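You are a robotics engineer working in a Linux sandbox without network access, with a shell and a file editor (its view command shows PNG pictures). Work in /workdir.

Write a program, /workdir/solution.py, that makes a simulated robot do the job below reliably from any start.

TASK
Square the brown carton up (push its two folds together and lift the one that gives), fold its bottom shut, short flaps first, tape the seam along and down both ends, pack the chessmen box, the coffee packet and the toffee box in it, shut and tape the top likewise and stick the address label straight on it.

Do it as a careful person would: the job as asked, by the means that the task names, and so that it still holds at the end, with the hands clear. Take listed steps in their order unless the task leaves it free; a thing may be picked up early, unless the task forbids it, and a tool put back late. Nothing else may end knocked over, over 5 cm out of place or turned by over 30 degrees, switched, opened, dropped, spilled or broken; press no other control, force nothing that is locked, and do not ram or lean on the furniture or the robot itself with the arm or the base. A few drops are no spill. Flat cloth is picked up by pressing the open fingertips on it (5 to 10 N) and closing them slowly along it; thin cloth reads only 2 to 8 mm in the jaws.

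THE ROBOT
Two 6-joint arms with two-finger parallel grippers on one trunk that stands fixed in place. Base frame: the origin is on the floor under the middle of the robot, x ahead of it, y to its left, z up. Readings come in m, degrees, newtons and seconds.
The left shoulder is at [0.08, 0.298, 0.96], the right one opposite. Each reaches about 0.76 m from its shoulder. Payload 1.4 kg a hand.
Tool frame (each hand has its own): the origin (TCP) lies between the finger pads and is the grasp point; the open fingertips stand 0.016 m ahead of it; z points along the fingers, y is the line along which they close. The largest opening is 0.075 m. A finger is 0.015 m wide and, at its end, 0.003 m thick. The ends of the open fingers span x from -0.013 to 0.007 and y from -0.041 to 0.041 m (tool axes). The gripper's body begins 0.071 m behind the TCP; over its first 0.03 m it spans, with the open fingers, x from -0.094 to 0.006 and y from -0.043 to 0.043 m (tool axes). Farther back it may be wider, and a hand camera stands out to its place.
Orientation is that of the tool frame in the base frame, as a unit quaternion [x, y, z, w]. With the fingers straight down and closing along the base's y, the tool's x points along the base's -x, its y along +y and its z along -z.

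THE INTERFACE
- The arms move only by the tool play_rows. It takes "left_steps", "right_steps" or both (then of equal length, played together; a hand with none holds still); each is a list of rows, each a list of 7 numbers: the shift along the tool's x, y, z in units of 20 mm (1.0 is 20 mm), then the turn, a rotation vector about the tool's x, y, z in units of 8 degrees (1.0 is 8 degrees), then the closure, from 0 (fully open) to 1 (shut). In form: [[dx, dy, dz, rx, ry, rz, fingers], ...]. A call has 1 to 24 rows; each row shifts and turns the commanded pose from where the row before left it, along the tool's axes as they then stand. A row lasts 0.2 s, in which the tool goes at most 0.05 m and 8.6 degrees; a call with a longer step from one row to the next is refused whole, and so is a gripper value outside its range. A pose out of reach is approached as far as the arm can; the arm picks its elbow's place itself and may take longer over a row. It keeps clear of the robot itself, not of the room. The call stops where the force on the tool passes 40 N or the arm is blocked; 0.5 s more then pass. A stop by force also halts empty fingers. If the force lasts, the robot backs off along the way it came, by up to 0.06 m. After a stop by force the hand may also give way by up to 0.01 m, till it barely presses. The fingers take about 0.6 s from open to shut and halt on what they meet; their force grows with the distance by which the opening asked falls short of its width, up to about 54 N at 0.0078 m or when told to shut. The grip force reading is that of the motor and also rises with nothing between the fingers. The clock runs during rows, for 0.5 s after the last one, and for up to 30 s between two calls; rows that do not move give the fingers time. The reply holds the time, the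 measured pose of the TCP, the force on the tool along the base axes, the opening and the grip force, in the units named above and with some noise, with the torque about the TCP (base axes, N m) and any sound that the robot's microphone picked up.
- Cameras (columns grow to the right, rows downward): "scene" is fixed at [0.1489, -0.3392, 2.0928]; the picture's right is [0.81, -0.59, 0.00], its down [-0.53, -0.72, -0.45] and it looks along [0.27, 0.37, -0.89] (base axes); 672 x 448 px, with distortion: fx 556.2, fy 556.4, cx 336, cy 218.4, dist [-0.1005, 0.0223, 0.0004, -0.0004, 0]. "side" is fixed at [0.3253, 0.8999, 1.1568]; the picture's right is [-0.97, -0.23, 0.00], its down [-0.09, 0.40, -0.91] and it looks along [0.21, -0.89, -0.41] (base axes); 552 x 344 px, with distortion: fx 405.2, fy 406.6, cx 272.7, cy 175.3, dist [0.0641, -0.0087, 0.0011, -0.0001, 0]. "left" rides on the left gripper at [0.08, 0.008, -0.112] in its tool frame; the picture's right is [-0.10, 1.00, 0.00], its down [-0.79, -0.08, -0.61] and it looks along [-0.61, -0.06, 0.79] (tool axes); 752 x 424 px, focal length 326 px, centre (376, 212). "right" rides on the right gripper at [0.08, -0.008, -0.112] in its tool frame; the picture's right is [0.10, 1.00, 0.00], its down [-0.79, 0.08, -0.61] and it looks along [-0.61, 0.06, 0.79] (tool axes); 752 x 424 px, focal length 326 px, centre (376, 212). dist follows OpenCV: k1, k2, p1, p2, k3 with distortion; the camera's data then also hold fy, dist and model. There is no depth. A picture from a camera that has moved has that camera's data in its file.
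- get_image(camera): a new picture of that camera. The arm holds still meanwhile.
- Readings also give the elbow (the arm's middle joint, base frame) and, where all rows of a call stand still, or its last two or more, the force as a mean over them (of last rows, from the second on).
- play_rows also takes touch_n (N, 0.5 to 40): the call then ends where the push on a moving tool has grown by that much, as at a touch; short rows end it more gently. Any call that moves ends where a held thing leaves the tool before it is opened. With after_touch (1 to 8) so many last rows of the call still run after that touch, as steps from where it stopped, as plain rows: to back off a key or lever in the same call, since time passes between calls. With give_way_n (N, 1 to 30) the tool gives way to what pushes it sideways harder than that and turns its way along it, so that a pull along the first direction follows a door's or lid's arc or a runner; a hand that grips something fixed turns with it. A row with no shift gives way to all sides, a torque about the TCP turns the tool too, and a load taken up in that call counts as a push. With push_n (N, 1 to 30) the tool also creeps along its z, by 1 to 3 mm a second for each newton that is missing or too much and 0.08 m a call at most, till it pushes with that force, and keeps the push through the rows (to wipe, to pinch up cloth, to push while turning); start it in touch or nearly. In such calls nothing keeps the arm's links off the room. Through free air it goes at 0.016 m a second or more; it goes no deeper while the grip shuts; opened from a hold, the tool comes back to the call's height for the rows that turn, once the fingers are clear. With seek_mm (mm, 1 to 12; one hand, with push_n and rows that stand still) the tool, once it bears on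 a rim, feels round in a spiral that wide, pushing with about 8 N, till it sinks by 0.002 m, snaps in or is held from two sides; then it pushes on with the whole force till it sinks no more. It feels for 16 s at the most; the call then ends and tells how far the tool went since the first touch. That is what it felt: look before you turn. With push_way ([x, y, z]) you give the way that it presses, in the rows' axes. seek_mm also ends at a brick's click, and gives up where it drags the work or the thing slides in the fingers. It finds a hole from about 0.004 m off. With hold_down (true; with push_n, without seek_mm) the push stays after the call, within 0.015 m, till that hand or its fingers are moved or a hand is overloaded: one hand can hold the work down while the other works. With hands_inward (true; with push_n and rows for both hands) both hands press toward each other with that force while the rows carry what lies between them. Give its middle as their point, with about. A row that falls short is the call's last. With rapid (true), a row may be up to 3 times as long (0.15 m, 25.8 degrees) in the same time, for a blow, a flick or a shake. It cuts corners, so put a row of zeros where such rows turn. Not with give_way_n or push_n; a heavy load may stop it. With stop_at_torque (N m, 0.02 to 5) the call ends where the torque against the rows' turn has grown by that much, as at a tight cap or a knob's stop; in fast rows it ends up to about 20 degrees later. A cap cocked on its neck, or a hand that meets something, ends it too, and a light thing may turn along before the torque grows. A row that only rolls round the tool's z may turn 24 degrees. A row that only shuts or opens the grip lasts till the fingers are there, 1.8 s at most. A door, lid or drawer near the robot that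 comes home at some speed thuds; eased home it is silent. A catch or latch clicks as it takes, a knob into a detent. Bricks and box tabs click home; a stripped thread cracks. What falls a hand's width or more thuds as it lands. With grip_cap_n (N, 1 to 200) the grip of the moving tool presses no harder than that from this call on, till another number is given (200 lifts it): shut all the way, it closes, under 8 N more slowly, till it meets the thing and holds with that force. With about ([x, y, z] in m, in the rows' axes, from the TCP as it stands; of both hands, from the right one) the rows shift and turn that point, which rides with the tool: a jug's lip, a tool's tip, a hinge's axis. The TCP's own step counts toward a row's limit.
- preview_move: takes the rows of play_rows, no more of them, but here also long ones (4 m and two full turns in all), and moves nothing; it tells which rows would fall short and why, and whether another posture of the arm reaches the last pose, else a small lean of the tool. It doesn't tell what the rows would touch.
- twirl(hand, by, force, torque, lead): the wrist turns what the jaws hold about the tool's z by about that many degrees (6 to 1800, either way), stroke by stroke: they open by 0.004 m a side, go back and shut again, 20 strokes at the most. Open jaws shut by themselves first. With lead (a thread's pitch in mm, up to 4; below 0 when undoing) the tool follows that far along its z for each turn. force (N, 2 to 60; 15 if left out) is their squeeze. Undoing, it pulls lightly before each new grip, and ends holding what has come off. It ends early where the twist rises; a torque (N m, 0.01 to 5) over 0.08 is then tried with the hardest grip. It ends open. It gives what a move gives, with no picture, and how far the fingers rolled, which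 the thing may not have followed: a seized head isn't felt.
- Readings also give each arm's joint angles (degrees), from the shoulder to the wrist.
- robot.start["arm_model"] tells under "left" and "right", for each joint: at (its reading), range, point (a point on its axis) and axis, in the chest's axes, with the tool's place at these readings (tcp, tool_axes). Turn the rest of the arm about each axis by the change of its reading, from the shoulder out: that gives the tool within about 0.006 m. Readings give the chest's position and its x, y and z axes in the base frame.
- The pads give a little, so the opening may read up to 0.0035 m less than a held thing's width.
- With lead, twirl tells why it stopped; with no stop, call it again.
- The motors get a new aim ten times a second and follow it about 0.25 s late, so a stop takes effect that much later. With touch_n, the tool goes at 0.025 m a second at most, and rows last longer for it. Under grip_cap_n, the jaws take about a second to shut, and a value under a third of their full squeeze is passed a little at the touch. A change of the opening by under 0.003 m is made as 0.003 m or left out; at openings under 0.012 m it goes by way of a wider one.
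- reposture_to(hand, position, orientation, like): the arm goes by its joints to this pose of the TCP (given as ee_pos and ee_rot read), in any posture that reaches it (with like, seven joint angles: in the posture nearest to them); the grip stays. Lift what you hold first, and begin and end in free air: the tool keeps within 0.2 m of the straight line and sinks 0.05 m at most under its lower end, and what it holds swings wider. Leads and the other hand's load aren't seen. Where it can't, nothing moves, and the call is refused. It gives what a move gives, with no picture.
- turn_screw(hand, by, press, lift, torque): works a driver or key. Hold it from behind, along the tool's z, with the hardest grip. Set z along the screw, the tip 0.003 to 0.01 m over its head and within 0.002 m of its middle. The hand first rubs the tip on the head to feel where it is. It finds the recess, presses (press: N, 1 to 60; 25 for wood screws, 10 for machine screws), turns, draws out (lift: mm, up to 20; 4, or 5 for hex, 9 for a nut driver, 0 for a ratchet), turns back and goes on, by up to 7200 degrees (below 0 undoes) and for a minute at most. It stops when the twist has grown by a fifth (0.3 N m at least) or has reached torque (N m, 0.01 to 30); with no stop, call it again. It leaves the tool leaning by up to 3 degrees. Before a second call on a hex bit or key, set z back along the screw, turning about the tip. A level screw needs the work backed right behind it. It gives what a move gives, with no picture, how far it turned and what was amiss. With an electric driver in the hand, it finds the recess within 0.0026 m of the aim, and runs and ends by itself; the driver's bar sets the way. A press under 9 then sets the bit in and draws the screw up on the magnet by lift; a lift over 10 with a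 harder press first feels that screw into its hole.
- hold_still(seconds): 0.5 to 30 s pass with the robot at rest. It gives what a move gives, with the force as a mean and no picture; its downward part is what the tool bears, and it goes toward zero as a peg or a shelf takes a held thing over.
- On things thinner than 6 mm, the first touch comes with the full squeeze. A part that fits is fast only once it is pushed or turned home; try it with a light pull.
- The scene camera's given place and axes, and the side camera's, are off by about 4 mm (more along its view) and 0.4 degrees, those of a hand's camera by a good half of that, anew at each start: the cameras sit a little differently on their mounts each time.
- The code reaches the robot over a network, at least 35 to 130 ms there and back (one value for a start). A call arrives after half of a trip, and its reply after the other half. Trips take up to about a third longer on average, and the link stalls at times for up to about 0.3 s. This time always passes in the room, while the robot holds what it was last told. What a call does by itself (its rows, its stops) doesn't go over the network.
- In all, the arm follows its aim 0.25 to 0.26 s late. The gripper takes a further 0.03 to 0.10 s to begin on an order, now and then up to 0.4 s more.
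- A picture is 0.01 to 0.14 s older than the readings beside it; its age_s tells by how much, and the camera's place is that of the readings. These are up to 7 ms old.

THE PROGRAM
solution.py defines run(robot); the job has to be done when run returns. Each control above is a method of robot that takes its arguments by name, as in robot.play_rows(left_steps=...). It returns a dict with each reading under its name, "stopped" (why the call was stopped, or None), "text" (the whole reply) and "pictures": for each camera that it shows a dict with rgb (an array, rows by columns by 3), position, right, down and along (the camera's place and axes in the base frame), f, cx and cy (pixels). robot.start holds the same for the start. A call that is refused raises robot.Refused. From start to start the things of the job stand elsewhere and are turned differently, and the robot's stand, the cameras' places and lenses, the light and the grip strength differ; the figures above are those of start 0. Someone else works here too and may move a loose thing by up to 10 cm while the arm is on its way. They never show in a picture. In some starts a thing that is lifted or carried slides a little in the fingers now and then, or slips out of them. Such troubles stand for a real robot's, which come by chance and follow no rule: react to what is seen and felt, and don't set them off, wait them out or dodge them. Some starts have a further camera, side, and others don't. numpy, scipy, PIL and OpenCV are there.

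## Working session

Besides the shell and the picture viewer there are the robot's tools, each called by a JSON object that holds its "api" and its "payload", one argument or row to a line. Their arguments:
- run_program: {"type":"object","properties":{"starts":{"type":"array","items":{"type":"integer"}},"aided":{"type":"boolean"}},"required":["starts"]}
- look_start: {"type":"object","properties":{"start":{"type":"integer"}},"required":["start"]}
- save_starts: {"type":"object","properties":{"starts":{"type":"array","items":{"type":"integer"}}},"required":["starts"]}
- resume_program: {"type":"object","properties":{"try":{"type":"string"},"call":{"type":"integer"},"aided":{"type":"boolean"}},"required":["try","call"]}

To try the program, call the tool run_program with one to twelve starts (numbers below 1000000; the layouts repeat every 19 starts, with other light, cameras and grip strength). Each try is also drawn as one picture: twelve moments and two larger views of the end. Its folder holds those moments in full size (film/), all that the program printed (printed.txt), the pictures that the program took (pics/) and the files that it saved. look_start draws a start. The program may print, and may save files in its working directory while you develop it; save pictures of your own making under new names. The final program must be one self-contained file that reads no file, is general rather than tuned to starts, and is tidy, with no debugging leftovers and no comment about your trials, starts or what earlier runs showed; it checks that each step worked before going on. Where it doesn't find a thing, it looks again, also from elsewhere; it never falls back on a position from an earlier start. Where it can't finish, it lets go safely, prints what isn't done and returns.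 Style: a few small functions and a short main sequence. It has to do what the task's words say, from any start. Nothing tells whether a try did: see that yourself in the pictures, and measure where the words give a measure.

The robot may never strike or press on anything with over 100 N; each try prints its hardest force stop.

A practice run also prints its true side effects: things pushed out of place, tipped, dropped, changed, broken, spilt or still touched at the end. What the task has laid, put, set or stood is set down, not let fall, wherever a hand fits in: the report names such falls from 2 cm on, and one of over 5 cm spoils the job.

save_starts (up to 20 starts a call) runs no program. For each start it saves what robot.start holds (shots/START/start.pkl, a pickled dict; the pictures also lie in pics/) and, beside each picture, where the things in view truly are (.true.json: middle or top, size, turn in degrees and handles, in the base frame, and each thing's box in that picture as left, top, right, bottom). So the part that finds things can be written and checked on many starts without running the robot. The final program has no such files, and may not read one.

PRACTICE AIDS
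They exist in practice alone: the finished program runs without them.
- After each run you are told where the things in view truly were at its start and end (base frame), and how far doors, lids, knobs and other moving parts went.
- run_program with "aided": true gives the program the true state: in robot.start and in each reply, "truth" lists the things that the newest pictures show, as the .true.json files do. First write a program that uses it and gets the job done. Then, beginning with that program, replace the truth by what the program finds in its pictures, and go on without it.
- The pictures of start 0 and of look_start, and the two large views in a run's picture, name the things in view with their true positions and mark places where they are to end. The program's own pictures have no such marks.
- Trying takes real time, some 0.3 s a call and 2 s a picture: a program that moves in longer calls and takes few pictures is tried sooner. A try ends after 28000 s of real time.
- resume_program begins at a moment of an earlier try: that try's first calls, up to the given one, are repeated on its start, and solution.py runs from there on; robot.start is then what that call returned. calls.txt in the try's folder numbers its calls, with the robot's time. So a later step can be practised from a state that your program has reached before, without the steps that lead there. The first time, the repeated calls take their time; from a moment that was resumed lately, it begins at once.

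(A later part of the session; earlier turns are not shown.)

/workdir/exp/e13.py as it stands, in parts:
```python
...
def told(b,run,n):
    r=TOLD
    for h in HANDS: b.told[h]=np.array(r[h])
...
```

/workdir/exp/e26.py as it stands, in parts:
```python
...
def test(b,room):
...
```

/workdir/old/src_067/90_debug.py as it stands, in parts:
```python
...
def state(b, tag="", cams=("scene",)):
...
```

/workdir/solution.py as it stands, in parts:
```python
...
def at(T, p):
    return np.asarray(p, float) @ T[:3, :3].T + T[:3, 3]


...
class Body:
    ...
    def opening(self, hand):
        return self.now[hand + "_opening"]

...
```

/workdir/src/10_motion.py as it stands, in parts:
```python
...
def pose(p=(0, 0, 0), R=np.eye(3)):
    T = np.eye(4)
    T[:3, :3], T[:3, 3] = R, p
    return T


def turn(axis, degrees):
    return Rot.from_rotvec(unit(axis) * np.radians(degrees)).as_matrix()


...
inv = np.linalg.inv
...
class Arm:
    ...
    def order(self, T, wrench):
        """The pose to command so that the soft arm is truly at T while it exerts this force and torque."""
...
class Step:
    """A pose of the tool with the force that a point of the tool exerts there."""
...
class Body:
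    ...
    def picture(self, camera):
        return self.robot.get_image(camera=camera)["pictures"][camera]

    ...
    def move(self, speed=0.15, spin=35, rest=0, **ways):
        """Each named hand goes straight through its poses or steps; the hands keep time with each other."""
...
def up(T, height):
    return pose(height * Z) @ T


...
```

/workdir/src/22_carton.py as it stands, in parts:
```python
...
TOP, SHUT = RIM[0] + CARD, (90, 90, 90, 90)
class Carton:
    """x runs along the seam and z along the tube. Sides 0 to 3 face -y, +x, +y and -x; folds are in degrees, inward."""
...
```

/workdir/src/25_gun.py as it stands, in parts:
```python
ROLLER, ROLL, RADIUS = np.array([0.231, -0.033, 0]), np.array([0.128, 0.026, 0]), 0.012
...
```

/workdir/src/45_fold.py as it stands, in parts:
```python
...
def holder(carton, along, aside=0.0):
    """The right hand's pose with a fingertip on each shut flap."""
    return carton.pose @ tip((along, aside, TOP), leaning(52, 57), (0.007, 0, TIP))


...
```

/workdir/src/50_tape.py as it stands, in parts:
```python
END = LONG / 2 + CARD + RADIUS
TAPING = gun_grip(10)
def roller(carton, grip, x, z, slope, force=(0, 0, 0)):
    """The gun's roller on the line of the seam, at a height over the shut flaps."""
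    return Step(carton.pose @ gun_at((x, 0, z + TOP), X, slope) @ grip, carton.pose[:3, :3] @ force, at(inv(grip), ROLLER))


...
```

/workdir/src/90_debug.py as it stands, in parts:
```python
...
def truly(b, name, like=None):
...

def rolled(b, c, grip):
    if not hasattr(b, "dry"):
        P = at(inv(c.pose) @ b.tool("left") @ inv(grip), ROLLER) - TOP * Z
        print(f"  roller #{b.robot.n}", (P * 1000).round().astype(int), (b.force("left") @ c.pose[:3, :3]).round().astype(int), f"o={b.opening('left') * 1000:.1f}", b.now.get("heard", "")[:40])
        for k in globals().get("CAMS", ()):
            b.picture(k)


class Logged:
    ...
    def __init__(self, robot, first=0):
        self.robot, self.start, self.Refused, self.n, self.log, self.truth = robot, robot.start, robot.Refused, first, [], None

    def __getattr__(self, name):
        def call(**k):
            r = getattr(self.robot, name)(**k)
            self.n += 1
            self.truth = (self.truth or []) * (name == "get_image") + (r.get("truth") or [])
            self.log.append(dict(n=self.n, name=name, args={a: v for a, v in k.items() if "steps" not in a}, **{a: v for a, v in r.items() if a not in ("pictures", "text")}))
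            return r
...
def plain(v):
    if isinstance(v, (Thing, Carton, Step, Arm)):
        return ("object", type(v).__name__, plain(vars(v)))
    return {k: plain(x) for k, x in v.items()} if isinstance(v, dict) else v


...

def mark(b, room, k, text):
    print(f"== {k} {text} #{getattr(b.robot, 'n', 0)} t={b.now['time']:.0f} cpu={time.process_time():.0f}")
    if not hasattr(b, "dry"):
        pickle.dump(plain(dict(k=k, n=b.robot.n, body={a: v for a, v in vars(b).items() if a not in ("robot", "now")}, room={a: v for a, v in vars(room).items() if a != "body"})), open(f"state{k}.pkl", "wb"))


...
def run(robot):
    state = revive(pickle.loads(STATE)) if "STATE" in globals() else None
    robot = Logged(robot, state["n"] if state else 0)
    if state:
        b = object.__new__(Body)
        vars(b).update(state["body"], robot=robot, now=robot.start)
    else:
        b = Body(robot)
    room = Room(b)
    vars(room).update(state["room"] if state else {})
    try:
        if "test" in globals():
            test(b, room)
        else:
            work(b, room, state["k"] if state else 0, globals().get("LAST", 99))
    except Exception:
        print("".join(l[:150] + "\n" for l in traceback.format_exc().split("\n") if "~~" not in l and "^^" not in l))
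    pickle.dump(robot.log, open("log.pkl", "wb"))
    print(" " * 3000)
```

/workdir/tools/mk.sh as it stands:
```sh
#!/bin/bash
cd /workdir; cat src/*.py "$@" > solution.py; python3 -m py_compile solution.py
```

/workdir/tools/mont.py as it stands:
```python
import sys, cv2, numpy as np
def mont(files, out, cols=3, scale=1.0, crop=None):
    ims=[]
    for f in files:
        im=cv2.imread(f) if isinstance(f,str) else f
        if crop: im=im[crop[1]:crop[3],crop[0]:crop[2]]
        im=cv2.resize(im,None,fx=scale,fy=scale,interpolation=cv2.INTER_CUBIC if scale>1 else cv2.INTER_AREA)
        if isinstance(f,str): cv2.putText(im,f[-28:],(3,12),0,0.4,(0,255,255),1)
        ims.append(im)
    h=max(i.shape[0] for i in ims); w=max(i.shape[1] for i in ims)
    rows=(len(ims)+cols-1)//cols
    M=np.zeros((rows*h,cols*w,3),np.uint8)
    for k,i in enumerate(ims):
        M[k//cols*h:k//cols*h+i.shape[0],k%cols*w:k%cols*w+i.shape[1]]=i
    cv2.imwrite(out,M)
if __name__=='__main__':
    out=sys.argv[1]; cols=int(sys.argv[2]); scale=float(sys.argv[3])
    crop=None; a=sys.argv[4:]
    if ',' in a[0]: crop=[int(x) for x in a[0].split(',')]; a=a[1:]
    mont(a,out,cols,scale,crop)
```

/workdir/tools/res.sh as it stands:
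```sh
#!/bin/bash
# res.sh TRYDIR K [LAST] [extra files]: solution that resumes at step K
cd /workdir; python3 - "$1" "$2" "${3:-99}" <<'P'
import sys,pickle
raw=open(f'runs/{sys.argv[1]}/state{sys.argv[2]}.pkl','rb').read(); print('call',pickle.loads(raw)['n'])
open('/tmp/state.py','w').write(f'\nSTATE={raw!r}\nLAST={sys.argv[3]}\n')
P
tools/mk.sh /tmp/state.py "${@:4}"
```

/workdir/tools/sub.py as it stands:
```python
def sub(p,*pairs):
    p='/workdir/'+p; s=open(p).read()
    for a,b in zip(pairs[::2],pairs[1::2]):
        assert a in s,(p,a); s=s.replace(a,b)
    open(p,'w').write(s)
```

```bash
cd /workdir; ls runs | tail -5; d=$(ls -d runs/070*); ls $d | head -30; cat $d/printed.txt | cut -c1-220 | head -80; cat tools/last.sh tools/pics.sh
```

```text
068_start5
068_start7
068_start8
069_start16
070_start16
calls.txt
film
film.png
log.pkl
pics
printed.txt
solution.py
state5.pkl
state6.pkl
state7.pkl
== 5 shut and tape the bottom #130 t=240 cpu=0
  see #136 carton met=0.76/1 [0.399 0.111 0.866] yaw=48.6 z=1.00 a=89 un=[0 1 0 0] ov=[0 1 0 0] err=[-1 -1  0] 1.1 a-1
  see #141 carton met=0.76/1 [0.399 0.111 0.867] yaw=46.8 z=1.00 a=90 un=[1 1 1 0] ov=[0 1 0 0] err=[ 0 -2  1] -0.7 a-0
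 held #143 [0.4   0.114 0.867] yaw=46.9 z=1.00 a=90 un=[0 1 1 0] ov=[0 0 0 0] | r [ 0  0 -1] 0d F=[0 0 0] o=2.5 
 flap 1 #152 [0.4   0.122 0.868] yaw=47.2 z=1.00 a=85 un=[0 1 2 0] ov=[-11 146   0   0] | l [ 11 -10   7] 3d F=[-5 -4  6] o=0.0 | r [-2  2 -1] 1d F=[-3  1  0] o=2.5 
 flap 3 #156 [0.407 0.118 0.867] yaw=45.0 z=1.00 a=87 un=[0 1 1 0] ov=[  0  91   0 100] | l [ 1 -6  3] 1d F=[-2  0  4] o=0.0 | r [ 2 -1  0] 1d F=[1 2 0] o=2.9 
 astride #160 [0.408 0.122 0.866] yaw=46.4 z=1.00 a=90 un=[0 1 1 0] ov=[ 0 89  0 92] | l [-1  0  0] 0d F=[0 0 0] o=0.0 | r [3 1 6] 2d F=[-3 -2 12] o=27.7 
 flap 2 #161 [0.414 0.119 0.866] yaw=46.6 z=1.00 a=90 un=[5 1 1 0] ov=[ 2 90 90 96] | l [-1  0 -1] 1d F=[0 0 8] o=0.0 | r [ 5 -1  3] 1d F=[-4 -5  8] o=27.7 
 again #164 [0.413 0.12  0.866] yaw=46.6 z=1.00 a=90 un=[4 1 1 0] ov=[ 2 95 91 96] | l [-4  1 -7] 1d F=[ 1 -1 16] o=0.0 | r [5 0 3] 1d F=[-2 -2  9] o=27.7 
 shut #173 [0.408 0.124 0.865] yaw=46.3 z=1.00 a=90 un=[0 1 5 0] ov=[90 90 90 90] | l [ 0  0 -2] 0d F=[-2 -1 -3] o=0.0 | r [ -1   0 -10] 1d F=[ 0  0 21] o=74.9 
 gripped #181  | l [-1 -1  1] 1d F=[0 0 3] o=22.0 | r [ -1   0 -10] 1d F=[-1  0 20] o=74.9 
  see #188 carton met=0.80/1 [0.406 0.122 0.866] yaw=47.3 z=1.00 a=90 un=[0 1 1 0] ov=[91 90 90 91] err=[-2 -2  1] 1.0 a-0
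  roller #189 [-116    4  -48] [-5 -1 -5] o=22.0 
  roller #190 [-116    5  -14] [-4 -1 -7] o=22.0 rip
  roller #191 [-113    2   13] [-2  1 -6] o=22.0 
  roller #192 [-105   -1   14] [-3  1 -2] o=22.0 
  roller #193 [-104    0   15] [-4  3 -4] o=22.0 
  roller #194 [-86  -5  19] [-2  1  1] o=22.0 rip
  roller #195 [-84  -1   9] [ 1  0 12] o=22.0 
  roller #198 [76  5 10] [-5  1  5] o=22.0 rip, rip
  roller #200 [139  -1 -28] [-8  4 -4] o=22.0 rip
  roller #201 [131  -2 -55] [5 0 2] o=22.0 snap, rip
  roller #202 [132  -4 -53] [12 -1  0] o=22.0 snap
  roller #203 [167  -1 -42] [-6  2 -5] o=22.0 
 put #208  | l [-2 -2  1] 0d F=[-4 -3  0] o=22.0 
== 6 lay the carton on its side #210 t=415 cpu=5
  see #217 carton met=0.79/1 [0.409 0.12  0.865] yaw=46.9 z=1.00 a=90 un=[1 1 2 0] ov=[94 90 93 90] err=[-1 -3  0] 0.7 a-0
  see #223 carton met=0.89/1 [0.41  0.122 0.865] yaw=45.9 z=1.00 a=90 un=[1 2 2 0] ov=[88 90 93 90] err=[-1  0  0] -0.3 a-0
 squeezed #224 [0.412 0.125 0.866] yaw=45.3 z=1.00 a=90 un=[0 1 1 0] ov=[90 90 90 90] | l [ 1 -1 -2] 1d F=[7 8 1] o=0.0 | r [ 1 -1 -1] 0d F=[-8 -9  3] o=0.0 
 turned #226 [0.442 0.095 0.841] yaw=-65.0 z=-0.03 a=90 un=[90 90 90 90] ov=[1 0 1 1] | l [ 2  0 -3] 1d F=[-9  9 -2] o=0.0 | r [-1  3  0] 0d F=[ 8 -8 -1] o=0.0 
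  see #232 carton met=0.86/1 [0.441 0.092 0.819] yaw=-64.7 z=0.00 a=90 un=[91 90 90 90] ov=[1 1 2 2] err=[-2 -1  1] -0.5 a0
== 7 stand it on its bottom #232 t=448 cpu=7
  see #238 carton met=0.77/1 [0.441 0.091 0.819] yaw=-64.7 z=0.00 a=90 un=[91 90 90 90] ov=[1 1 2 2] err=[-2 -3  0] -0.6 a0
  see #243 carton met=0.92/1 [0.441 0.092 0.82 ] yaw=-64.6 z=0.01 a=90 un=[91 90 90 90] ov=[1 1 2 2] err=[-2 -2  1] -0.4 a0
Traceback (most recent call last):
  File "solution.py", line 1739, in run
    work(b, room, state["k"] if state else 0, globals().get("LAST", 99))
  File "solution.py", line 1619, in work
    step(b, room)
  File "solution.py", line 1123, in stand
    b.grip("right", 0.8, 2)
  File "solution.py", line 226, in grip
    self.play({hand: [self.goal[hand]] * rows}, **options)
  File "solution.py", line 194, in play
    raise Trouble(why)
<run_path>.Trouble: stopped in row 2 (right hand): the held thing left the tool; the commanded pose is now the measured one


                                                                                                                                                                                                                            
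#!/bin/bash
# last.sh [width] [run prefix]
cd /workdir; d=$(ls -d runs/* | tail -1); n=${d%%_*}_; [ -n "$2" ] && n=runs/$2; for r in ${n}*; do echo "== $r"; grep -v '^ *$' $r/printed.txt | sed 's/ \+/ /g; s/\[ /[/g; s/\([[ -=]\)0\./\1./g' | cut -c1-${1:-170}; done
#!/bin/bash
# pics.sh N cols scale [grep] : montage of last N pictures of last run
cd /workdir; d=$(ls -d runs/* | tail -1); python3 tools/mont.py v/a.png $2 $3 $CROP $(ls -v $d/pics/*.png | grep -v /000_ | grep -E "${4:-.}" | tail -$1)
```

```bash
cd /workdir; ls runs/070_start16/pics | tail -30 | tr '\n' ' '; python3 - <<'P'
import pickle
L=pickle.load(open('runs/070_start16/log.pkl','rb'))
for r in L:
    if r['n'] in (200,201,202,203,244,245,246):
        print(r['n'], r['name'], r.get('stopped'), r.get('heard'), r.get('right_opening'), r.get('right_gripper_force'))
r=[r for r in L if r.get('truth')][-1]
for t in r['truth']:
    print({k:v for k,v in t.items() if k not in ('box',)})
P
```

```text
255_right.json 255_right.png 256_left.json 256_left.png 257_side.json 257_side.png 263_scene.json 263_scene.png 264_right.json 264_right.png 265_left.json 265_left.png 266_side.json 266_side.png 269_scene.json 269_scene.png 270_right.json 270_right.png 271_left.json 271_left.png 272_side.json 272_side.png 274_scene.json 274_scene.png 275_right.json 275_right.png 276_left.json 276_left.png 277_side.json 277_side.png 200 play_rows None rip 0.0749 0.2
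201 play_rows None snap, rip 0.0749 0.0
202 play_rows None snap 0.0749 0.1
203 play_rows None None 0.0749 0.1
244 play_rows None None 0.0482 0.0
245 play_rows stopped in row 2 (right hand): the held thing left the tool; the commanded pose is now the measured one None 0.0137 3.6
{'name': 'brown carton', 'centre': [0.445, 0.095, 0.896], 'size': [0.22, 0.101, 0.004], 'yaw': -64.0, 'tilt': 180, 'foot_top_z': [0.894, 0.897]}
{'name': 'chessmen box', 'centre': [0.528, -0.234, 0.761], 'size': [0.125, 0.055, 0.042], 'yaw': 90.0, 'tilt': 0, 'foot_top_z': [0.74, 0.782]}
{'name': 'brown carton inside', 'top': [0.485, 0.115, 0.819], 'size': [0.208, 0.138], 'yaw': -64.0}
{'name': 'coffee packet', 'centre': [0.655, -0.317, 0.76], 'size': [0.105, 0.056, 0.04], 'yaw': -19.0, 'tilt': 0, 'foot_top_z': [0.74, 0.78]}
{'name': 'toffee box', 'centre': [0.644, -0.152, 0.757], 'size': [0.09, 0.05, 0.034], 'yaw': -31.0, 'tilt': 0, 'foot_top_z': [0.74, 0.774]}
{'name': 'address label', 'centre': [0.355, -0.255, 0.815], 'size': [0.076, 0.114, 0.0], 'yaw': -90.0, 'tilt': 0, 'foot_top_z': [0.814, 0.816]}
{'name': 'brown carton front top flap', 'centre': [0.366, 0.056, 0.897], 'handles': [[0.339, 0.043, 0.898]], 'moves': 'turns', 'axis': [0.44, -0.9, 0.0], 'pivot': [0.4, 0.073, 0.896], 'now': -1.7, 'shut_open': [90.0, 0.0]}
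{'name': 'brown carton right top flap', 'centre': [0.417, -0.042, 0.819], 'handles': [[0.391, -0.055, 0.819]], 'moves': 'turns', 'axis': [0.0, 0.0, -1.0], 'pivot': [0.452, -0.025, 0.819], 'now': 0.0, 'shut_open': [90.0, 0.0]}
{'name': 'brown carton right wall', 'centre': [0.494, -0.005, 0.819], 'moves': 'turns', 'axis': [0.9, 0.44, 0.0], 'pivot': [0.493, -0.004, 0.894], 'now': 90.3, 'shut_open': [90.0, 0.0]}
{'name': 'brown carton back top flap', 'centre': [0.365, 0.057, 0.743], 'handles': [[0.338, 0.044, 0.743]], 'moves': 'turns', 'axis': [-0.44, 0.9, 0.0], 'pivot': [0.399, 0.074, 0.742], 'now': 1.1, 'shut_open': [90.0, 0.0]}
{'name': 'brown carton front bottom flap', 'centre': [0.491, 0.117, 0.857], 'handles': [[0.475, 0.149, 0.827]], 'moves': 'turns', 'axis': [-0.44, 0.9, 0.0], 'pivot': [0.491, 0.117, 0.895], 'now': 90.3, 'shut_open': [90.0, 0.0]}
{'name': 'brown carton left top flap', 'centre': [0.32, 0.158, 0.819], 'handles': [[0.294, 0.145, 0.819]], 'moves': 'turns', 'axis': [0.0, 0.0, 1.0], 'pivot': [0.354, 0.176, 0.819], 'now': 1.2, 'shut_open': [90.0, 0.0]}
{'name': 'brown carton back wall', 'centre': [0.445, 0.096, 0.742], 'moves': 'turns', 'axis': [0.9, 0.44, 0.0], 'pivot': [0.493, -0.003, 0.744], 'now': 89.7, 'shut_open': [90.0, 0.0]}
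{'name': 'brown carton back bottom flap', 'centre': [0.49, 0.118, 0.78], 'handles': [[0.506, 0.086, 0.81]], 'moves': 'turns', 'axis': [0.44, -0.9, 0.0], 'pivot': [0.49, 0.118, 0.742], 'now': 90.3, 'shut_open': [90.0, 0.0]}
{'name': 'brown carton left wall', 'centre': [0.396, 0.196, 0.819], 'moves': 'turns', 'axis': [0.9, 0.44, 0.0], 'pivot': [0.397, 0.195, 0.744], 'now': 90.3, 'shut_open': [90.0, 0.0]}
{'name': 'brown carton left bottom flap', 'centre': [0.455, 0.182, 0.818], 'handles': [[0.468, 0.156, 0.794]], 'moves': 'turns', 'axis': [0.0, 0.0, -1.0], 'pivot': [0.438, 0.217, 0.819], 'now': 90.0, 'shut_open': [90.0, 0.0]}
```

```bash
cd /workdir; ls runs/070_start16/pics/*.png | xargs -n1 basename | tr '\n' ' '; cat tools/mont.py; d=runs/070_start16/pics; python3 tools/mont.py v/a.png 2 1 $d/24[5-9]_*.png $d/25[0-2]_*.png
```

```text
157_side.png 160_scene.png 161_right.png 162_left.png 163_side.png 165_scene.png 166_right.png 167_left.png 168_side.png 208_scene.png 209_right.png 210_left.png 211_side.png 217_scene.png 218_right.png 219_left.png 220_side.png 248_scene.png 249_right.png 250_left.png 251_side.png 254_scene.png 255_right.png 256_left.png 257_side.png 263_scene.png 264_right.png 265_left.png 266_side.png 269_scene.png 270_right.png 271_left.png 272_side.png 274_scene.png 275_right.png 276_left.png 277_side.png import sys, cv2, numpy as np
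def mont(files, out, cols=3, scale=1.0, crop=None):
    ims=[]
    for f in files:
        im=cv2.imread(f) if isinstance(f,str) else f
        if crop: im=im[crop[1]:crop[3],crop[0]:crop[2]]
        im=cv2.resize(im,None,fx=scale,fy=scale,interpolation=cv2.INTER_CUBIC if scale>1 else cv2.INTER_AREA)
        if isinstance(f,str): cv2.putText(im,f[-28:],(3,12),0,0.4,(0,255,255),1)
        ims.append(im)
    h=max(i.shape[0] for i in ims); w=max(i.shape[1] for i in ims)
    rows=(len(ims)+cols-1)//cols
    M=np.zeros((rows*h,cols*w,3),np.uint8)
    for k,i in enumerate(ims):
        M[k//cols*h:k//cols*h+i.shape[0],k%cols*w:k%cols*w+i.shape[1]]=i
    cv2.imwrite(out,M)
if __name__=='__main__':
    out=sys.argv[1]; cols=int(sys.argv[2]); scale=float(sys.argv[3])
    crop=None; a=sys.argv[4:]
    if ',' in a[0]: crop=[int(x) for x in a[0].split(',')]; a=a[1:]
    mont(a,out,cols,scale,crop)
```

```bash
cd /workdir; d=runs/070_start16/pics; python3 tools/mont.py v/a.png 2 1 $d/248_scene.png $d/249_right.png $d/250_left.png $d/251_side.png $d/256_left.png $d/266_side.png
```

```text
(no output)
```

View /workdir/v/a.png

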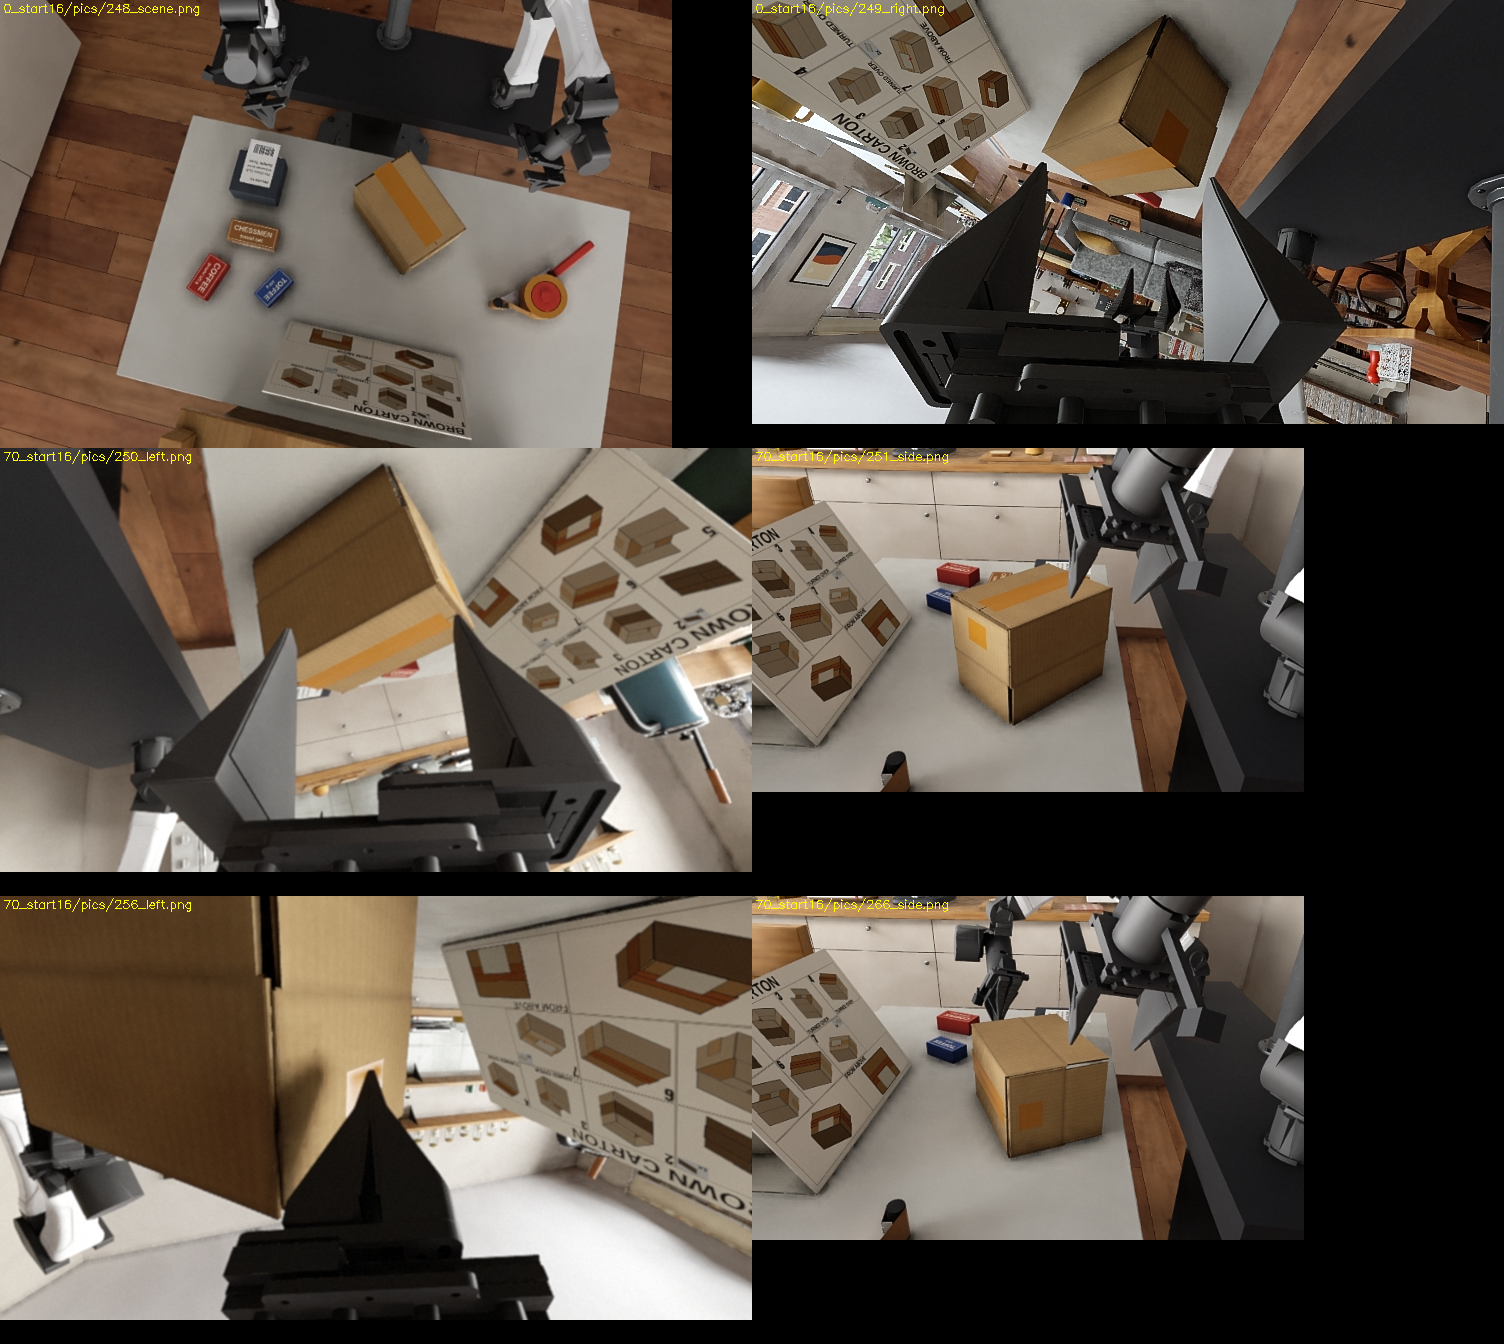

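```bash
cd /workdir; d=runs/070_start16/pics; python3 - <<'P'
import cv2,numpy as np
d='runs/070_start16/pics/'
a=cv2.resize(cv2.imread(d+'251_side.png')[100:240,180:380],None,fx=4,fy=4,interpolation=cv2.INTER_CUBIC)
b=cv2.resize(cv2.imread(d+'248_scene.png')[145:285,340:480],None,fx=4,fy=4,interpolation=cv2.INTER_CUBIC)
cv2.imwrite('v/a.png',np.hstack([a,b]))
P
grep -n "def tape" -A45 old/src_067/*tape*.py | cut -c1-220; for r in 050 057 058 059 060; do echo == $r; grep -h roller runs/${r}_*/printed.txt | cut -c1-150 | tail -14; done
```

```text
3:def tape(b, room, B):
4-    """The left hand draws the gun up the near end, along the seam and down the far end; the right hand holds the carton."""
5-    c = room.things["carton"]
6-    end = LONG / 2 + CARD + RADIUS
7-
8-    def roller(x, z, slope, force=(0, 0, 0)):
9-        return Step(c.pose @ gun_at((x, 0, z + RIM[0] + CARD), X, slope) @ B, c.pose[:3, :3] @ force, at(inv(B), ROLLER))
10-
11-    def rep(tag):
12-        if hasattr(b, "dry"):
13-            return print(tag)
14-        P = at(inv(c.pose) @ b.tool("left") @ inv(B), ROLLER) - (RIM[0] + CARD) * Z
15-        print(tag, "#", b.robot.n, (P * 1000).round(), (b.force("left") @ c.pose[:3, :3]).round(), b.now.get("heard", ""))
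16-        for k in getattr(b, "cams", ()):
17-            b.picture(k)
18-
19-    room.travel("left", roller(-end - 0.025, -0.055, 84).T, keep=0.02)
20-    b.move(left=[roller(-end, -0.055, 84), roller(-end, -0.055, 84, 6 * X)], speed=0.03, rest=3)
21-    b.move(left=roller(-end, -0.008, 84, 5.5 * X), speed=0.03)
22-    rep("up")
23-    b.move(left=[roller(-end, -0.002, 84, 2 * X), roller(0.005 - end, RADIUS, 80, X), roller(-0.1, RADIUS, 72, 0.5 * X), roller(-0.1, RADIUS, 72, -12 * Z)], speed=0.03)
24-    rep("top")
25-    b.move(right=[b.goal["right"].T, up(b.goal["right"].T, 0.02), up(holder(c, 0, -0.17), 0.03)], speed=0.1)
26-    b.move(left=[roller(-0.03, RADIUS, 62, (0.5, 0, -12)), roller(0.09, RADIUS, 50, (0.5, 0, -12))], speed=0.04)
27-    rep("end")
28-    b.move(right=[up(holder(c, -0.02), 0.03), holder(c, -0.02), Step(holder(c, -0.02), -18 * Z)], speed=0.1)
29-    b.move(left=[roller(0.108, RADIUS, 48, -6 * Z), roller(0.115, RADIUS, 47), roller(end + 0.012, RADIUS, 45)], speed=0.03)
30-    rep("past")
31-    b.move(left=[roller(end + 0.012, -0.008, 43), roller(end, -0.008, 43), roller(end, -0.01, 43, -6 * X)], speed=0.03)
32-    rep("corner")
33-    b.move(left=roller(end, -0.062, 43, -6 * X), speed=0.03)
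34-    rep("down")
35-    for s in (55,):
36-        b.move(left=roller(end, -0.062, s, -6 * X), speed=0.03)
37-        rep(s)
38-    b.move(left=roller(end + 0.005, -0.062, 55), speed=0.03)
39-    rep("off")
40-    b.move(left=roller(end + 0.03, -0.062, 55), speed=0.03)
41-    rep("away")
== 050
== 057
== 058
== 059
== 060
```

View /workdir/v/a.png

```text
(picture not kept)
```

```bash
cd /workdir; for r in 048 049 050 057 058 059 060; do echo == $r; grep -hE "^(up|top|end|past|corner|down|55|52|off|away|[0-9]+) " runs/${r}_*/printed.txt | cut -c1-130 | tail -12; done; grep -n 'rep("end")' -A16 runs/060_*/solution.py | cut -c1-200; grep -n 'rep("end")' -B2 -A14 runs/050_*/solution.py | cut -c1-200
```

```text
== 048
up roller [-117.    2.  -36.] F [-4.  0. -7.] rip [(-40, 90)] # 83
up roller [-117.    1.   -8.] F [ -5.   4. -10.] rip [(-12, 90)] # 84
top roller [-91.  -0.  12.] F [-2.  1. -5.]  [(7, 90)] # 85
5 roller [-91.   1.  10.] F [-2.  3. -1.] rip [(7, 90)] # 86
12 roller [-91.   1.   8.] F [-0.  2. 11.]  [(7, 91)] # 87
end roller [107.  -1.   3.] F [-10.   1.   4.] rip, rip, rip, rip [(5, 90)] # 94
== 049
corner roller [54. 16. 10.] F [-8.  3. -4.] rip [(6, 87)] # 98
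down roller [49. 11.  6.] F [ 7. -0.  1.] rip [(7, 90)] # 100
50 roller [32. 13.  6.] F [ 9. -1.  4.] rip [(6, 90)] # 102
56 roller [18. 16.  5.] F [ 6. -1.  6.] rip [(5, 91)] # 104
62 roller [ 3. 16.  4.] F [ 4. -1.  7.]  [(5, 91)] # 106
68 roller [-15.  17.   3.] F [ 5. -1. 12.]  [(5, 92)] # 108
off roller [12.  9. -3.] F [-10.   3.   9.] rip [(5, 92)] # 110
away roller [39.  6. -4.] F [-4.  2. 12.] rip [(5, 93)] # 112
== 050
up # 71 [-119.    5.  -12.] [-3. -1. -8.] rip, rip
top # 73 [-97.   2.   6.] [-1.  1.  8.] rip
end # 77 [86.  2.  6.] [-5.  4.  5.] rip, rip
past # 80 [142.  -2.   9.] [-2.  1. -4.] rip
corner # 82 [125.   0. -11.] [10. -1. -2.] rip
down # 84 [125.   0. -65.] [ 6.  1. -2.] rip
52 # 86 [126.   0. -64.] [13. -2. -1.] snap
60 # 88 [133.  -4. -59.] [12. -1.  2.] 
68 # 90 [137.  -8. -54.] [11. -2.  4.] 
off # 92 [148.  -6. -58.] [-3.  4. -3.] 
away # 94 [159.  -0. -63.] [-6.  4. -6.] 
== 057
up # 260 [-120.    6.  -13.] [-2. -1. -9.] snap, rip, rip
top # 261 [-96.   6.   4.] [-0. -1. 10.] rip
end # 264 [92.  2.  4.] [-4.  2.  5.] rip, rip
past # 266 [142.  -1.  10.] [-7.  2. -3.] rip
corner # 267 [122.   1. -11.] [ 5.  2. -2.] rip
down # 268 [118. -11. -20.] [16.  0. 23.] 
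55 # 269 [118. -17. -19.] [14.  3. 24.] 
off # 270 [127. -19. -20.] [ 2.  3. 22.] 
away # 271 [136. -13. -23.] [-1. -3. 16.] 
== 058
== 059
267 [ 0.156  0.012 45.   ] [161.  -2.  10.] true 160 17 slope 46 [-6.  3. -3.] None
268 [ 0.176  0.012 45.   ] [180.  -2.  10.] true 178 18 slope 46 [-4.  1. -4.] None
269 [ 0.196  0.012 45.   ] [200.  -2.  10.] true 200 18 slope 46 [-4.  1. -4.] None
270 [ 0.216  0.012 45.   ] [221.  -0.  10.] true 219 18 slope 46 [ 3. -1. -4.] snap
== 060
267 [ 0.138 -0.008 43.   ] [143.  -0. -11.] true 143 -4 slope 45 [-5.  3. -2.] None
268 [ 0.138 -0.025 40.   ] [142.  -1. -28.] true 141 -20 slope 41 [-3.  1. -3.] None
269 [ 0.126 -0.025 40.   ] [130.  -1. -28.] true 131 -22 slope 41 [ 5. -2. -6.] None
270 [ 0.126 -0.025 40.   ] [123.   0. -26.] true 128 -20 slope 40 [11. -2. -6.] rip
271 [ 0.126 -0.04  40.   ] [123.   1. -41.] true 129 -35 slope 41 [ 5. -1. -1.] None
272 [ 0.126 -0.062 40.   ] [123.   1. -62.] true 128 -56 slope 41 [6. 0. 0.] rip, snap, rip
273 [ 0.126 -0.062 55.   ] [125.   1. -63.] true 131 -56 slope 55 [11. -2. -3.] snap
274 [ 0.13  -0.062 55.   ] [136.  -1. -62.] true 137 -56 slope 57 [ 0. -0. -2.] None
275 [ 0.166 -0.05  55.   ] [170.  -1. -51.] true 170 -45 slope 57 [-4.  2. -3.] None
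788:    rep("end")
789-    b.move(right=[up(holder(c, -0.02), 0.03), holder(c, -0.02), Step(holder(c, -0.02), -18 * Z)], speed=0.1)
790-    b.move(left=[roller(0.108, RADIUS, 48, -6 * Z), roller(0.115, RADIUS, 47), roller(end + 0.012, RADIUS, 45)], speed=0.03)
791-    rep("past")
792-    b.move(left=[roller(end + 0.012, -0.008, 43), roller(end, -0.008, 43), roller(end, -0.01, 43, -6 * X)], speed=0.03)
793-    rep("corner")
794-    b.move(left=roller(end, -0.062, 43, -6 * X), speed=0.03)
795-    rep("down")
796-    for s in (55,):
797-        b.move(left=roller(end, -0.062, s, -6 * X), speed=0.03)
798-        rep(s)
799-    b.move(left=roller(end + 0.005, -0.062, 55), speed=0.03)
800-    rep("off")
801-    b.move(left=roller(end + 0.03, -0.062, 55), speed=0.03)
802-    rep("away")
803-
804-
758-    b.move(right=[b.goal["right"].T, up(b.goal["right"].T, 0.02), up(holder(c, 0, -0.17), 0.03)], speed=0.1)
759-    b.move(left=[roller(-0.03, RADIUS, 62, (0.5, 0, -12)), roller(0.09, RADIUS, 50, (0.5, 0, -12))], speed=0.04)
760:    rep("end")
761-    b.move(right=[up(holder(c, -0.02), 0.03), holder(c, -0.02), Step(holder(c, -0.02), -18 * Z)], speed=0.1)
762-    b.move(left=[roller(0.108, RADIUS, 48, -6 * Z), roller(0.115, RADIUS, 47), roller(end + 0.012, RADIUS, 45)], speed=0.03)
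763-    rep("past")
764-    b.move(left=[roller(end + 0.012, -0.008, 43), roller(end, -0.008, 43), roller(end, -0.01, 43, -6 * X)], speed=0.03)
765-    rep("corner")
766-    b.move(left=roller(end, -0.062, 43, -6 * X), speed=0.03)
767-    rep("down")
768-    for s in (52, 60, 68):
769-        b.move(left=roller(end, -0.062, s, -6 * X), speed=0.03)
770-        rep(s)
771-    b.move(left=roller(end + 0.005, -0.062, 68), speed=0.03)
772-    rep("off")
773-    b.move(left=roller(end + 0.03, -0.062, 68), speed=0.03)
774-    rep("away")
```

```bash
cd /workdir; for r in 050 058 059 060 061; do ls runs/${r}_*/pics/*.png | xargs -n1 basename | tail -8 | tr '\n' ' '; echo; done
```

```text
104_side.png 106_side.png 109_side.png 111_side.png 113_side.png 115_side.png 117_side.png 119_side.png 
318_side.png 319_scene.png 320_left.png 321_right.png 
320_right.png 
334_right.png 337_side.png 
350_left.png 351_right.png 353_left.png 354_right.png 356_left.png 357_right.png 360_left.png 361_right.png 
```

```bash
cd /workdir; python3 - <<'P'
import sys; sys.path.insert(0,'tools')
from sub import sub
sub('src/90_debug.py','''            r = getattr(self.robot, name)(**k)
''','''            self.states[self.n] = pickle.dumps(snapshot(*self.owner, None))
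            r = getattr(self.robot, name)(**k)
''','''first, [], None
''','''first, [], None
        self.states = {}
''','''def mark(b, room, k, text):''','''def snapshot(b, room, k):
    return plain(dict(k=k, n=b.robot.n, body={a: v for a, v in vars(b).items() if a not in ("robot", "now")}, room={a: v for a, v in vars(room).items() if a != "body"}))


def mark(b, room, k, text):''','''plain(dict(k=k, n=b.robot.n, body={a: v for a, v in vars(b).items() if a not in ("robot", "now")}, room={a: v for a, v in vars(room).items() if a != "body"})), open''','''snapshot(b, room, k), open''',
'''    try:
        if "test"''','''    robot.owner = b, room
    try:
        if "test"''','''    pickle.dump(robot.log, open("log.pkl", "wb"))
''','''    pickle.dump(robot.log, open("log.pkl", "wb"))
    pickle.dump({**robot.states, robot.n: pickle.dumps(snapshot(b, room, None))}, open("states.pkl", "wb"))
''','''f"o={b.opening('left') * 1000:.1f}", b.now.get("heard", "")[:40])
        for k''','''true_roller(b), f"o={b.opening('left') * 1000:.1f}", b.now.get("heard", "")[:40])
        for k''','''def rolled(''','''def true_roller(b):
    return ""


def rolled(''')
P
cat > tools/at.sh <<'E'
#!/bin/bash
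# at.sh TRYDIR CALL files: solution with the state after that call, for a test(b, room)
cd /workdir; python3 - "$1" "$2" <<'P'
import sys,pickle
raw=pickle.load(open(f'runs/{sys.argv[1]}/states.pkl','rb'))[int(sys.argv[2])]
open('/tmp/state.py','w').write(f'\nSTATE={raw!r}\n')
P
tools/mk.sh /tmp/state.py "${@:3}"
E
chmod +x tools/at.sh; grep -n "true" runs/060_*/solution.py | tail -8 | cut -c1-260; tail -32 runs/060_*/solution.py | cut -c1-200
```

```text
128:    """Moves both hands through true poses and keeps the latest readings."""
942:def true_carton(T, last=None):
943:    """pose (z toward the true bottom), angle, folds of (true top, true bottom)."""
968:    b.last = P, a, f = true_carton(T, getattr(b, "last", None))
1000:def gtrue(b):
1011:    b.move(left=[up(G@A,0.04),up(K@A,0.04)],rest=3); show(b,'carry',['left']); gtrue(b)
1013:    room.things['gun']=Thing(K,GUN); gtrue(b)
1038:                s=f"true {p.real*1000:.0f} {p.imag*1000:.0f} slope {np.degrees(np.angle(-z)):.0f}"
def setup(b,room,x,z,slope,force=(0,0,0),hold=-0.02):
    c=room.things['carton']=Carton(pose((0.396,0.144,0.792),turn(Z,49)),90,[90]*4,[90]*4)
    for n in ('chess','coffee','toffee'): del room.things[n]
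    B=have16(b,room)
    def roller(x, z, slope, force=(0, 0, 0)):
        return Step(c.pose @ gun_at((x, 0, z + RIM[0] + CARD), X, slope) @ B, c.pose[:3, :3] @ force, at(inv(B), ROLLER))
    def go(*a,**k):
        b.move(left=roller(*a),speed=0.03,**k); C=up(c.pose,RIM[0]+CARD); s=''
        for t in b.now.get('truth') or []:
            if 'gun' in t['name']:
                m=at(inv(C),t['centre'])[[0,2]]; h=t['handles'][0]; h=at(inv(C),h if not isinstance(h,dict) else h['centre'])[[0,2]]
                z=complex(*(m-h))/complex(0.093,-0.017); z/=abs(z); p=complex(*m)+z*complex(0.231-0.093,0.05)
                s=f"true {p.real*1000:.0f} {p.imag*1000:.0f} slope {np.degrees(np.angle(-z)):.0f}"
        print(b.robot.n,np.round(a[:3],3),(at(inv(C)@b.tool('left')@inv(B),ROLLER)*1000).round(),s,(b.force('left')@C[:3,:3]).round(),b.now.get('heard'))
    s=b.goal['left']=roller(x,z,slope,force); b.told['left']=b.arm['left'].order(s.T,s.wrench+Step(s.T,3*Z,b.load['left'][1]).wrench)
    s=b.goal['right']=Step(holder(c,hold),-18*Z); b.told['right']=b.arm['right'].order(s.T,s.wrench)
    b.closure.update(left=1,right=0)
    return c,B,go
END=LONG/2+CARD+RADIUS
FIRST=266
def test(b,room):
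    c,B,go=setup(b,room,END+0.012,RADIUS,45)
    go(END+0.012,-0.008,43); go(END+0.012,-0.025,40); go(END,-0.025,40); go(END,-0.025,40,-6*X); go(END,-0.04,40,-6*X); go(END,-0.062,40,-6*X); go(END,-0.062,55,-6*X); go(END+0.005,-0.062,55); go(END+
    b.move(right=[b.goal['right'].T,up(b.goal['right'].T,0.04)])
    room.travel('right',pose((0.3,-0.2,0.97),leaning(0,10)))
    K=pose((0.33,0.62,0.769),turn(Z,-35))
    room.travel('left',up(K@B,0.05)); b.move(left=K@B,speed=0.05); let_go(b,room,'left',0.055); b.move(left=up(K@B,0.08)); room.things['gun']=Thing(K,GUN)
    for side,h,az in ((1,'left',-60),(1,'right',120),(3,'right',60)):
        T=lookat(at(c.wall(side),(0,0,0)),turn(Z,az)@(1,0,-0.8),0.2,-Z)
        if b.arm[h].solve(T)[1]>0 and room.gauge(h)(b.arm[h].solve(T)[0])>0.01: room.travel(h,T,rest=2); b.picture(h)
        else: print('no',side,h)
    room.travel('left',pose((0.3,0.5,0.98),leaning(30,10))); room.travel('right',pose((0.3,-0.3,0.97),leaning(0,10))); b.picture('side')
```

```bash
cd /workdir; python3 - <<'P'
import sys; sys.path.insert(0,'tools')
from sub import sub
sub('src/90_debug.py','''def true_roller(b):
    return ""
''','''def true_roller(b, c):
    C = truly(b, "carton", c)
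    for t in b.robot.truth or []:
        if "gun" in t["name"] and C:
            h = t["handles"][0]
            m, h = at(inv(up(C.pose, TOP)), [t["centre"], h["centre"] if isinstance(h, dict) else h])
            z = complex(*(m - h)[::2]) / complex(0.093, -0.017)
            p = complex(*m[::2]) + z / abs(z) * complex(0.231 - 0.093, 0.05)
            return f"true {p.real * 1000:.0f} {(h[1] + (m - h)[1] * 2.48) * 1000:.0f} {p.imag * 1000:.0f} s{np.degrees(np.angle(-z)):.0f} c{(at(inv(c.pose), C.pose[:3, 3]) * 1000).round().astype(int)}"
    return ""
''','true_roller(b),','true_roller(b, c),')
P
cat > exp/t1.py <<'E'

def setup(b,room):
    c=room.things['carton']=Carton(pose((0.406,0.122,0.866),turn(Z,47.3)),90,[0]*4,[90]*4)
    gun=room.things['gun']
    room.held['left'],b.load['left']=('gun',TAPING),(3,at(inv(TAPING),gun.parts.mean((0,1))))
    s=b.goal['left']=roller(c,TAPING,0.09,RADIUS,50,(0.5,0,-12)); b.told['left']=b.arm['left'].order(s.T,s.wrench+Step(s.T,3*Z,b.load['left'][1]).wrench)
    s=b.goal['right']=Step(holder(c,-0.02),-18*Z); b.told['right']=b.arm['right'].order(s.T,s.wrench)
    b.closure.update(left=1,right=0)
    def go(*way,**k):
        b.move(left=[roller(c,TAPING,*p) for p in way],speed=0.03,**k); print(np.round(way[-1][:3],3),end=''); rolled(b,c,TAPING)
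    return c,go
E
cat > exp/t2.py <<'E'
def test(b,room):
    c,go=setup(b,room)
    for x in (0.1,0.11,0.12,0.13,0.14,0.15): go((x,RADIUS,48,(0.5,0,-7)))
    b.picture('side'); b.picture('left')
    go((END+0.02,-0.005,44)); go((END+0.016,-0.042,40)); b.picture('side'); go((END+0.006,-0.042,40)); go((END+0.006,-0.042,40,-6*X)); b.picture('side'); b.picture('left')
    go((END+0.006,-0.055,40,-6*X)); go((END+0.006,-0.055,45,-6*X)); go((END+0.006,-0.055,50,-6*X)); go((END+0.006,-0.055,55,-6*X)); go((END+0.04,-0.04,55)); b.picture('side'); b.picture('left')
E
tools/res.sh 070_start16 5 99 exp/t1.py exp/t2.py; sed -n 199,200p runs/070_start16/calls.txt | cut -c1-150
```

```text
call 130
199 387.1 s play_rows
200 392.6 s play_rows
```

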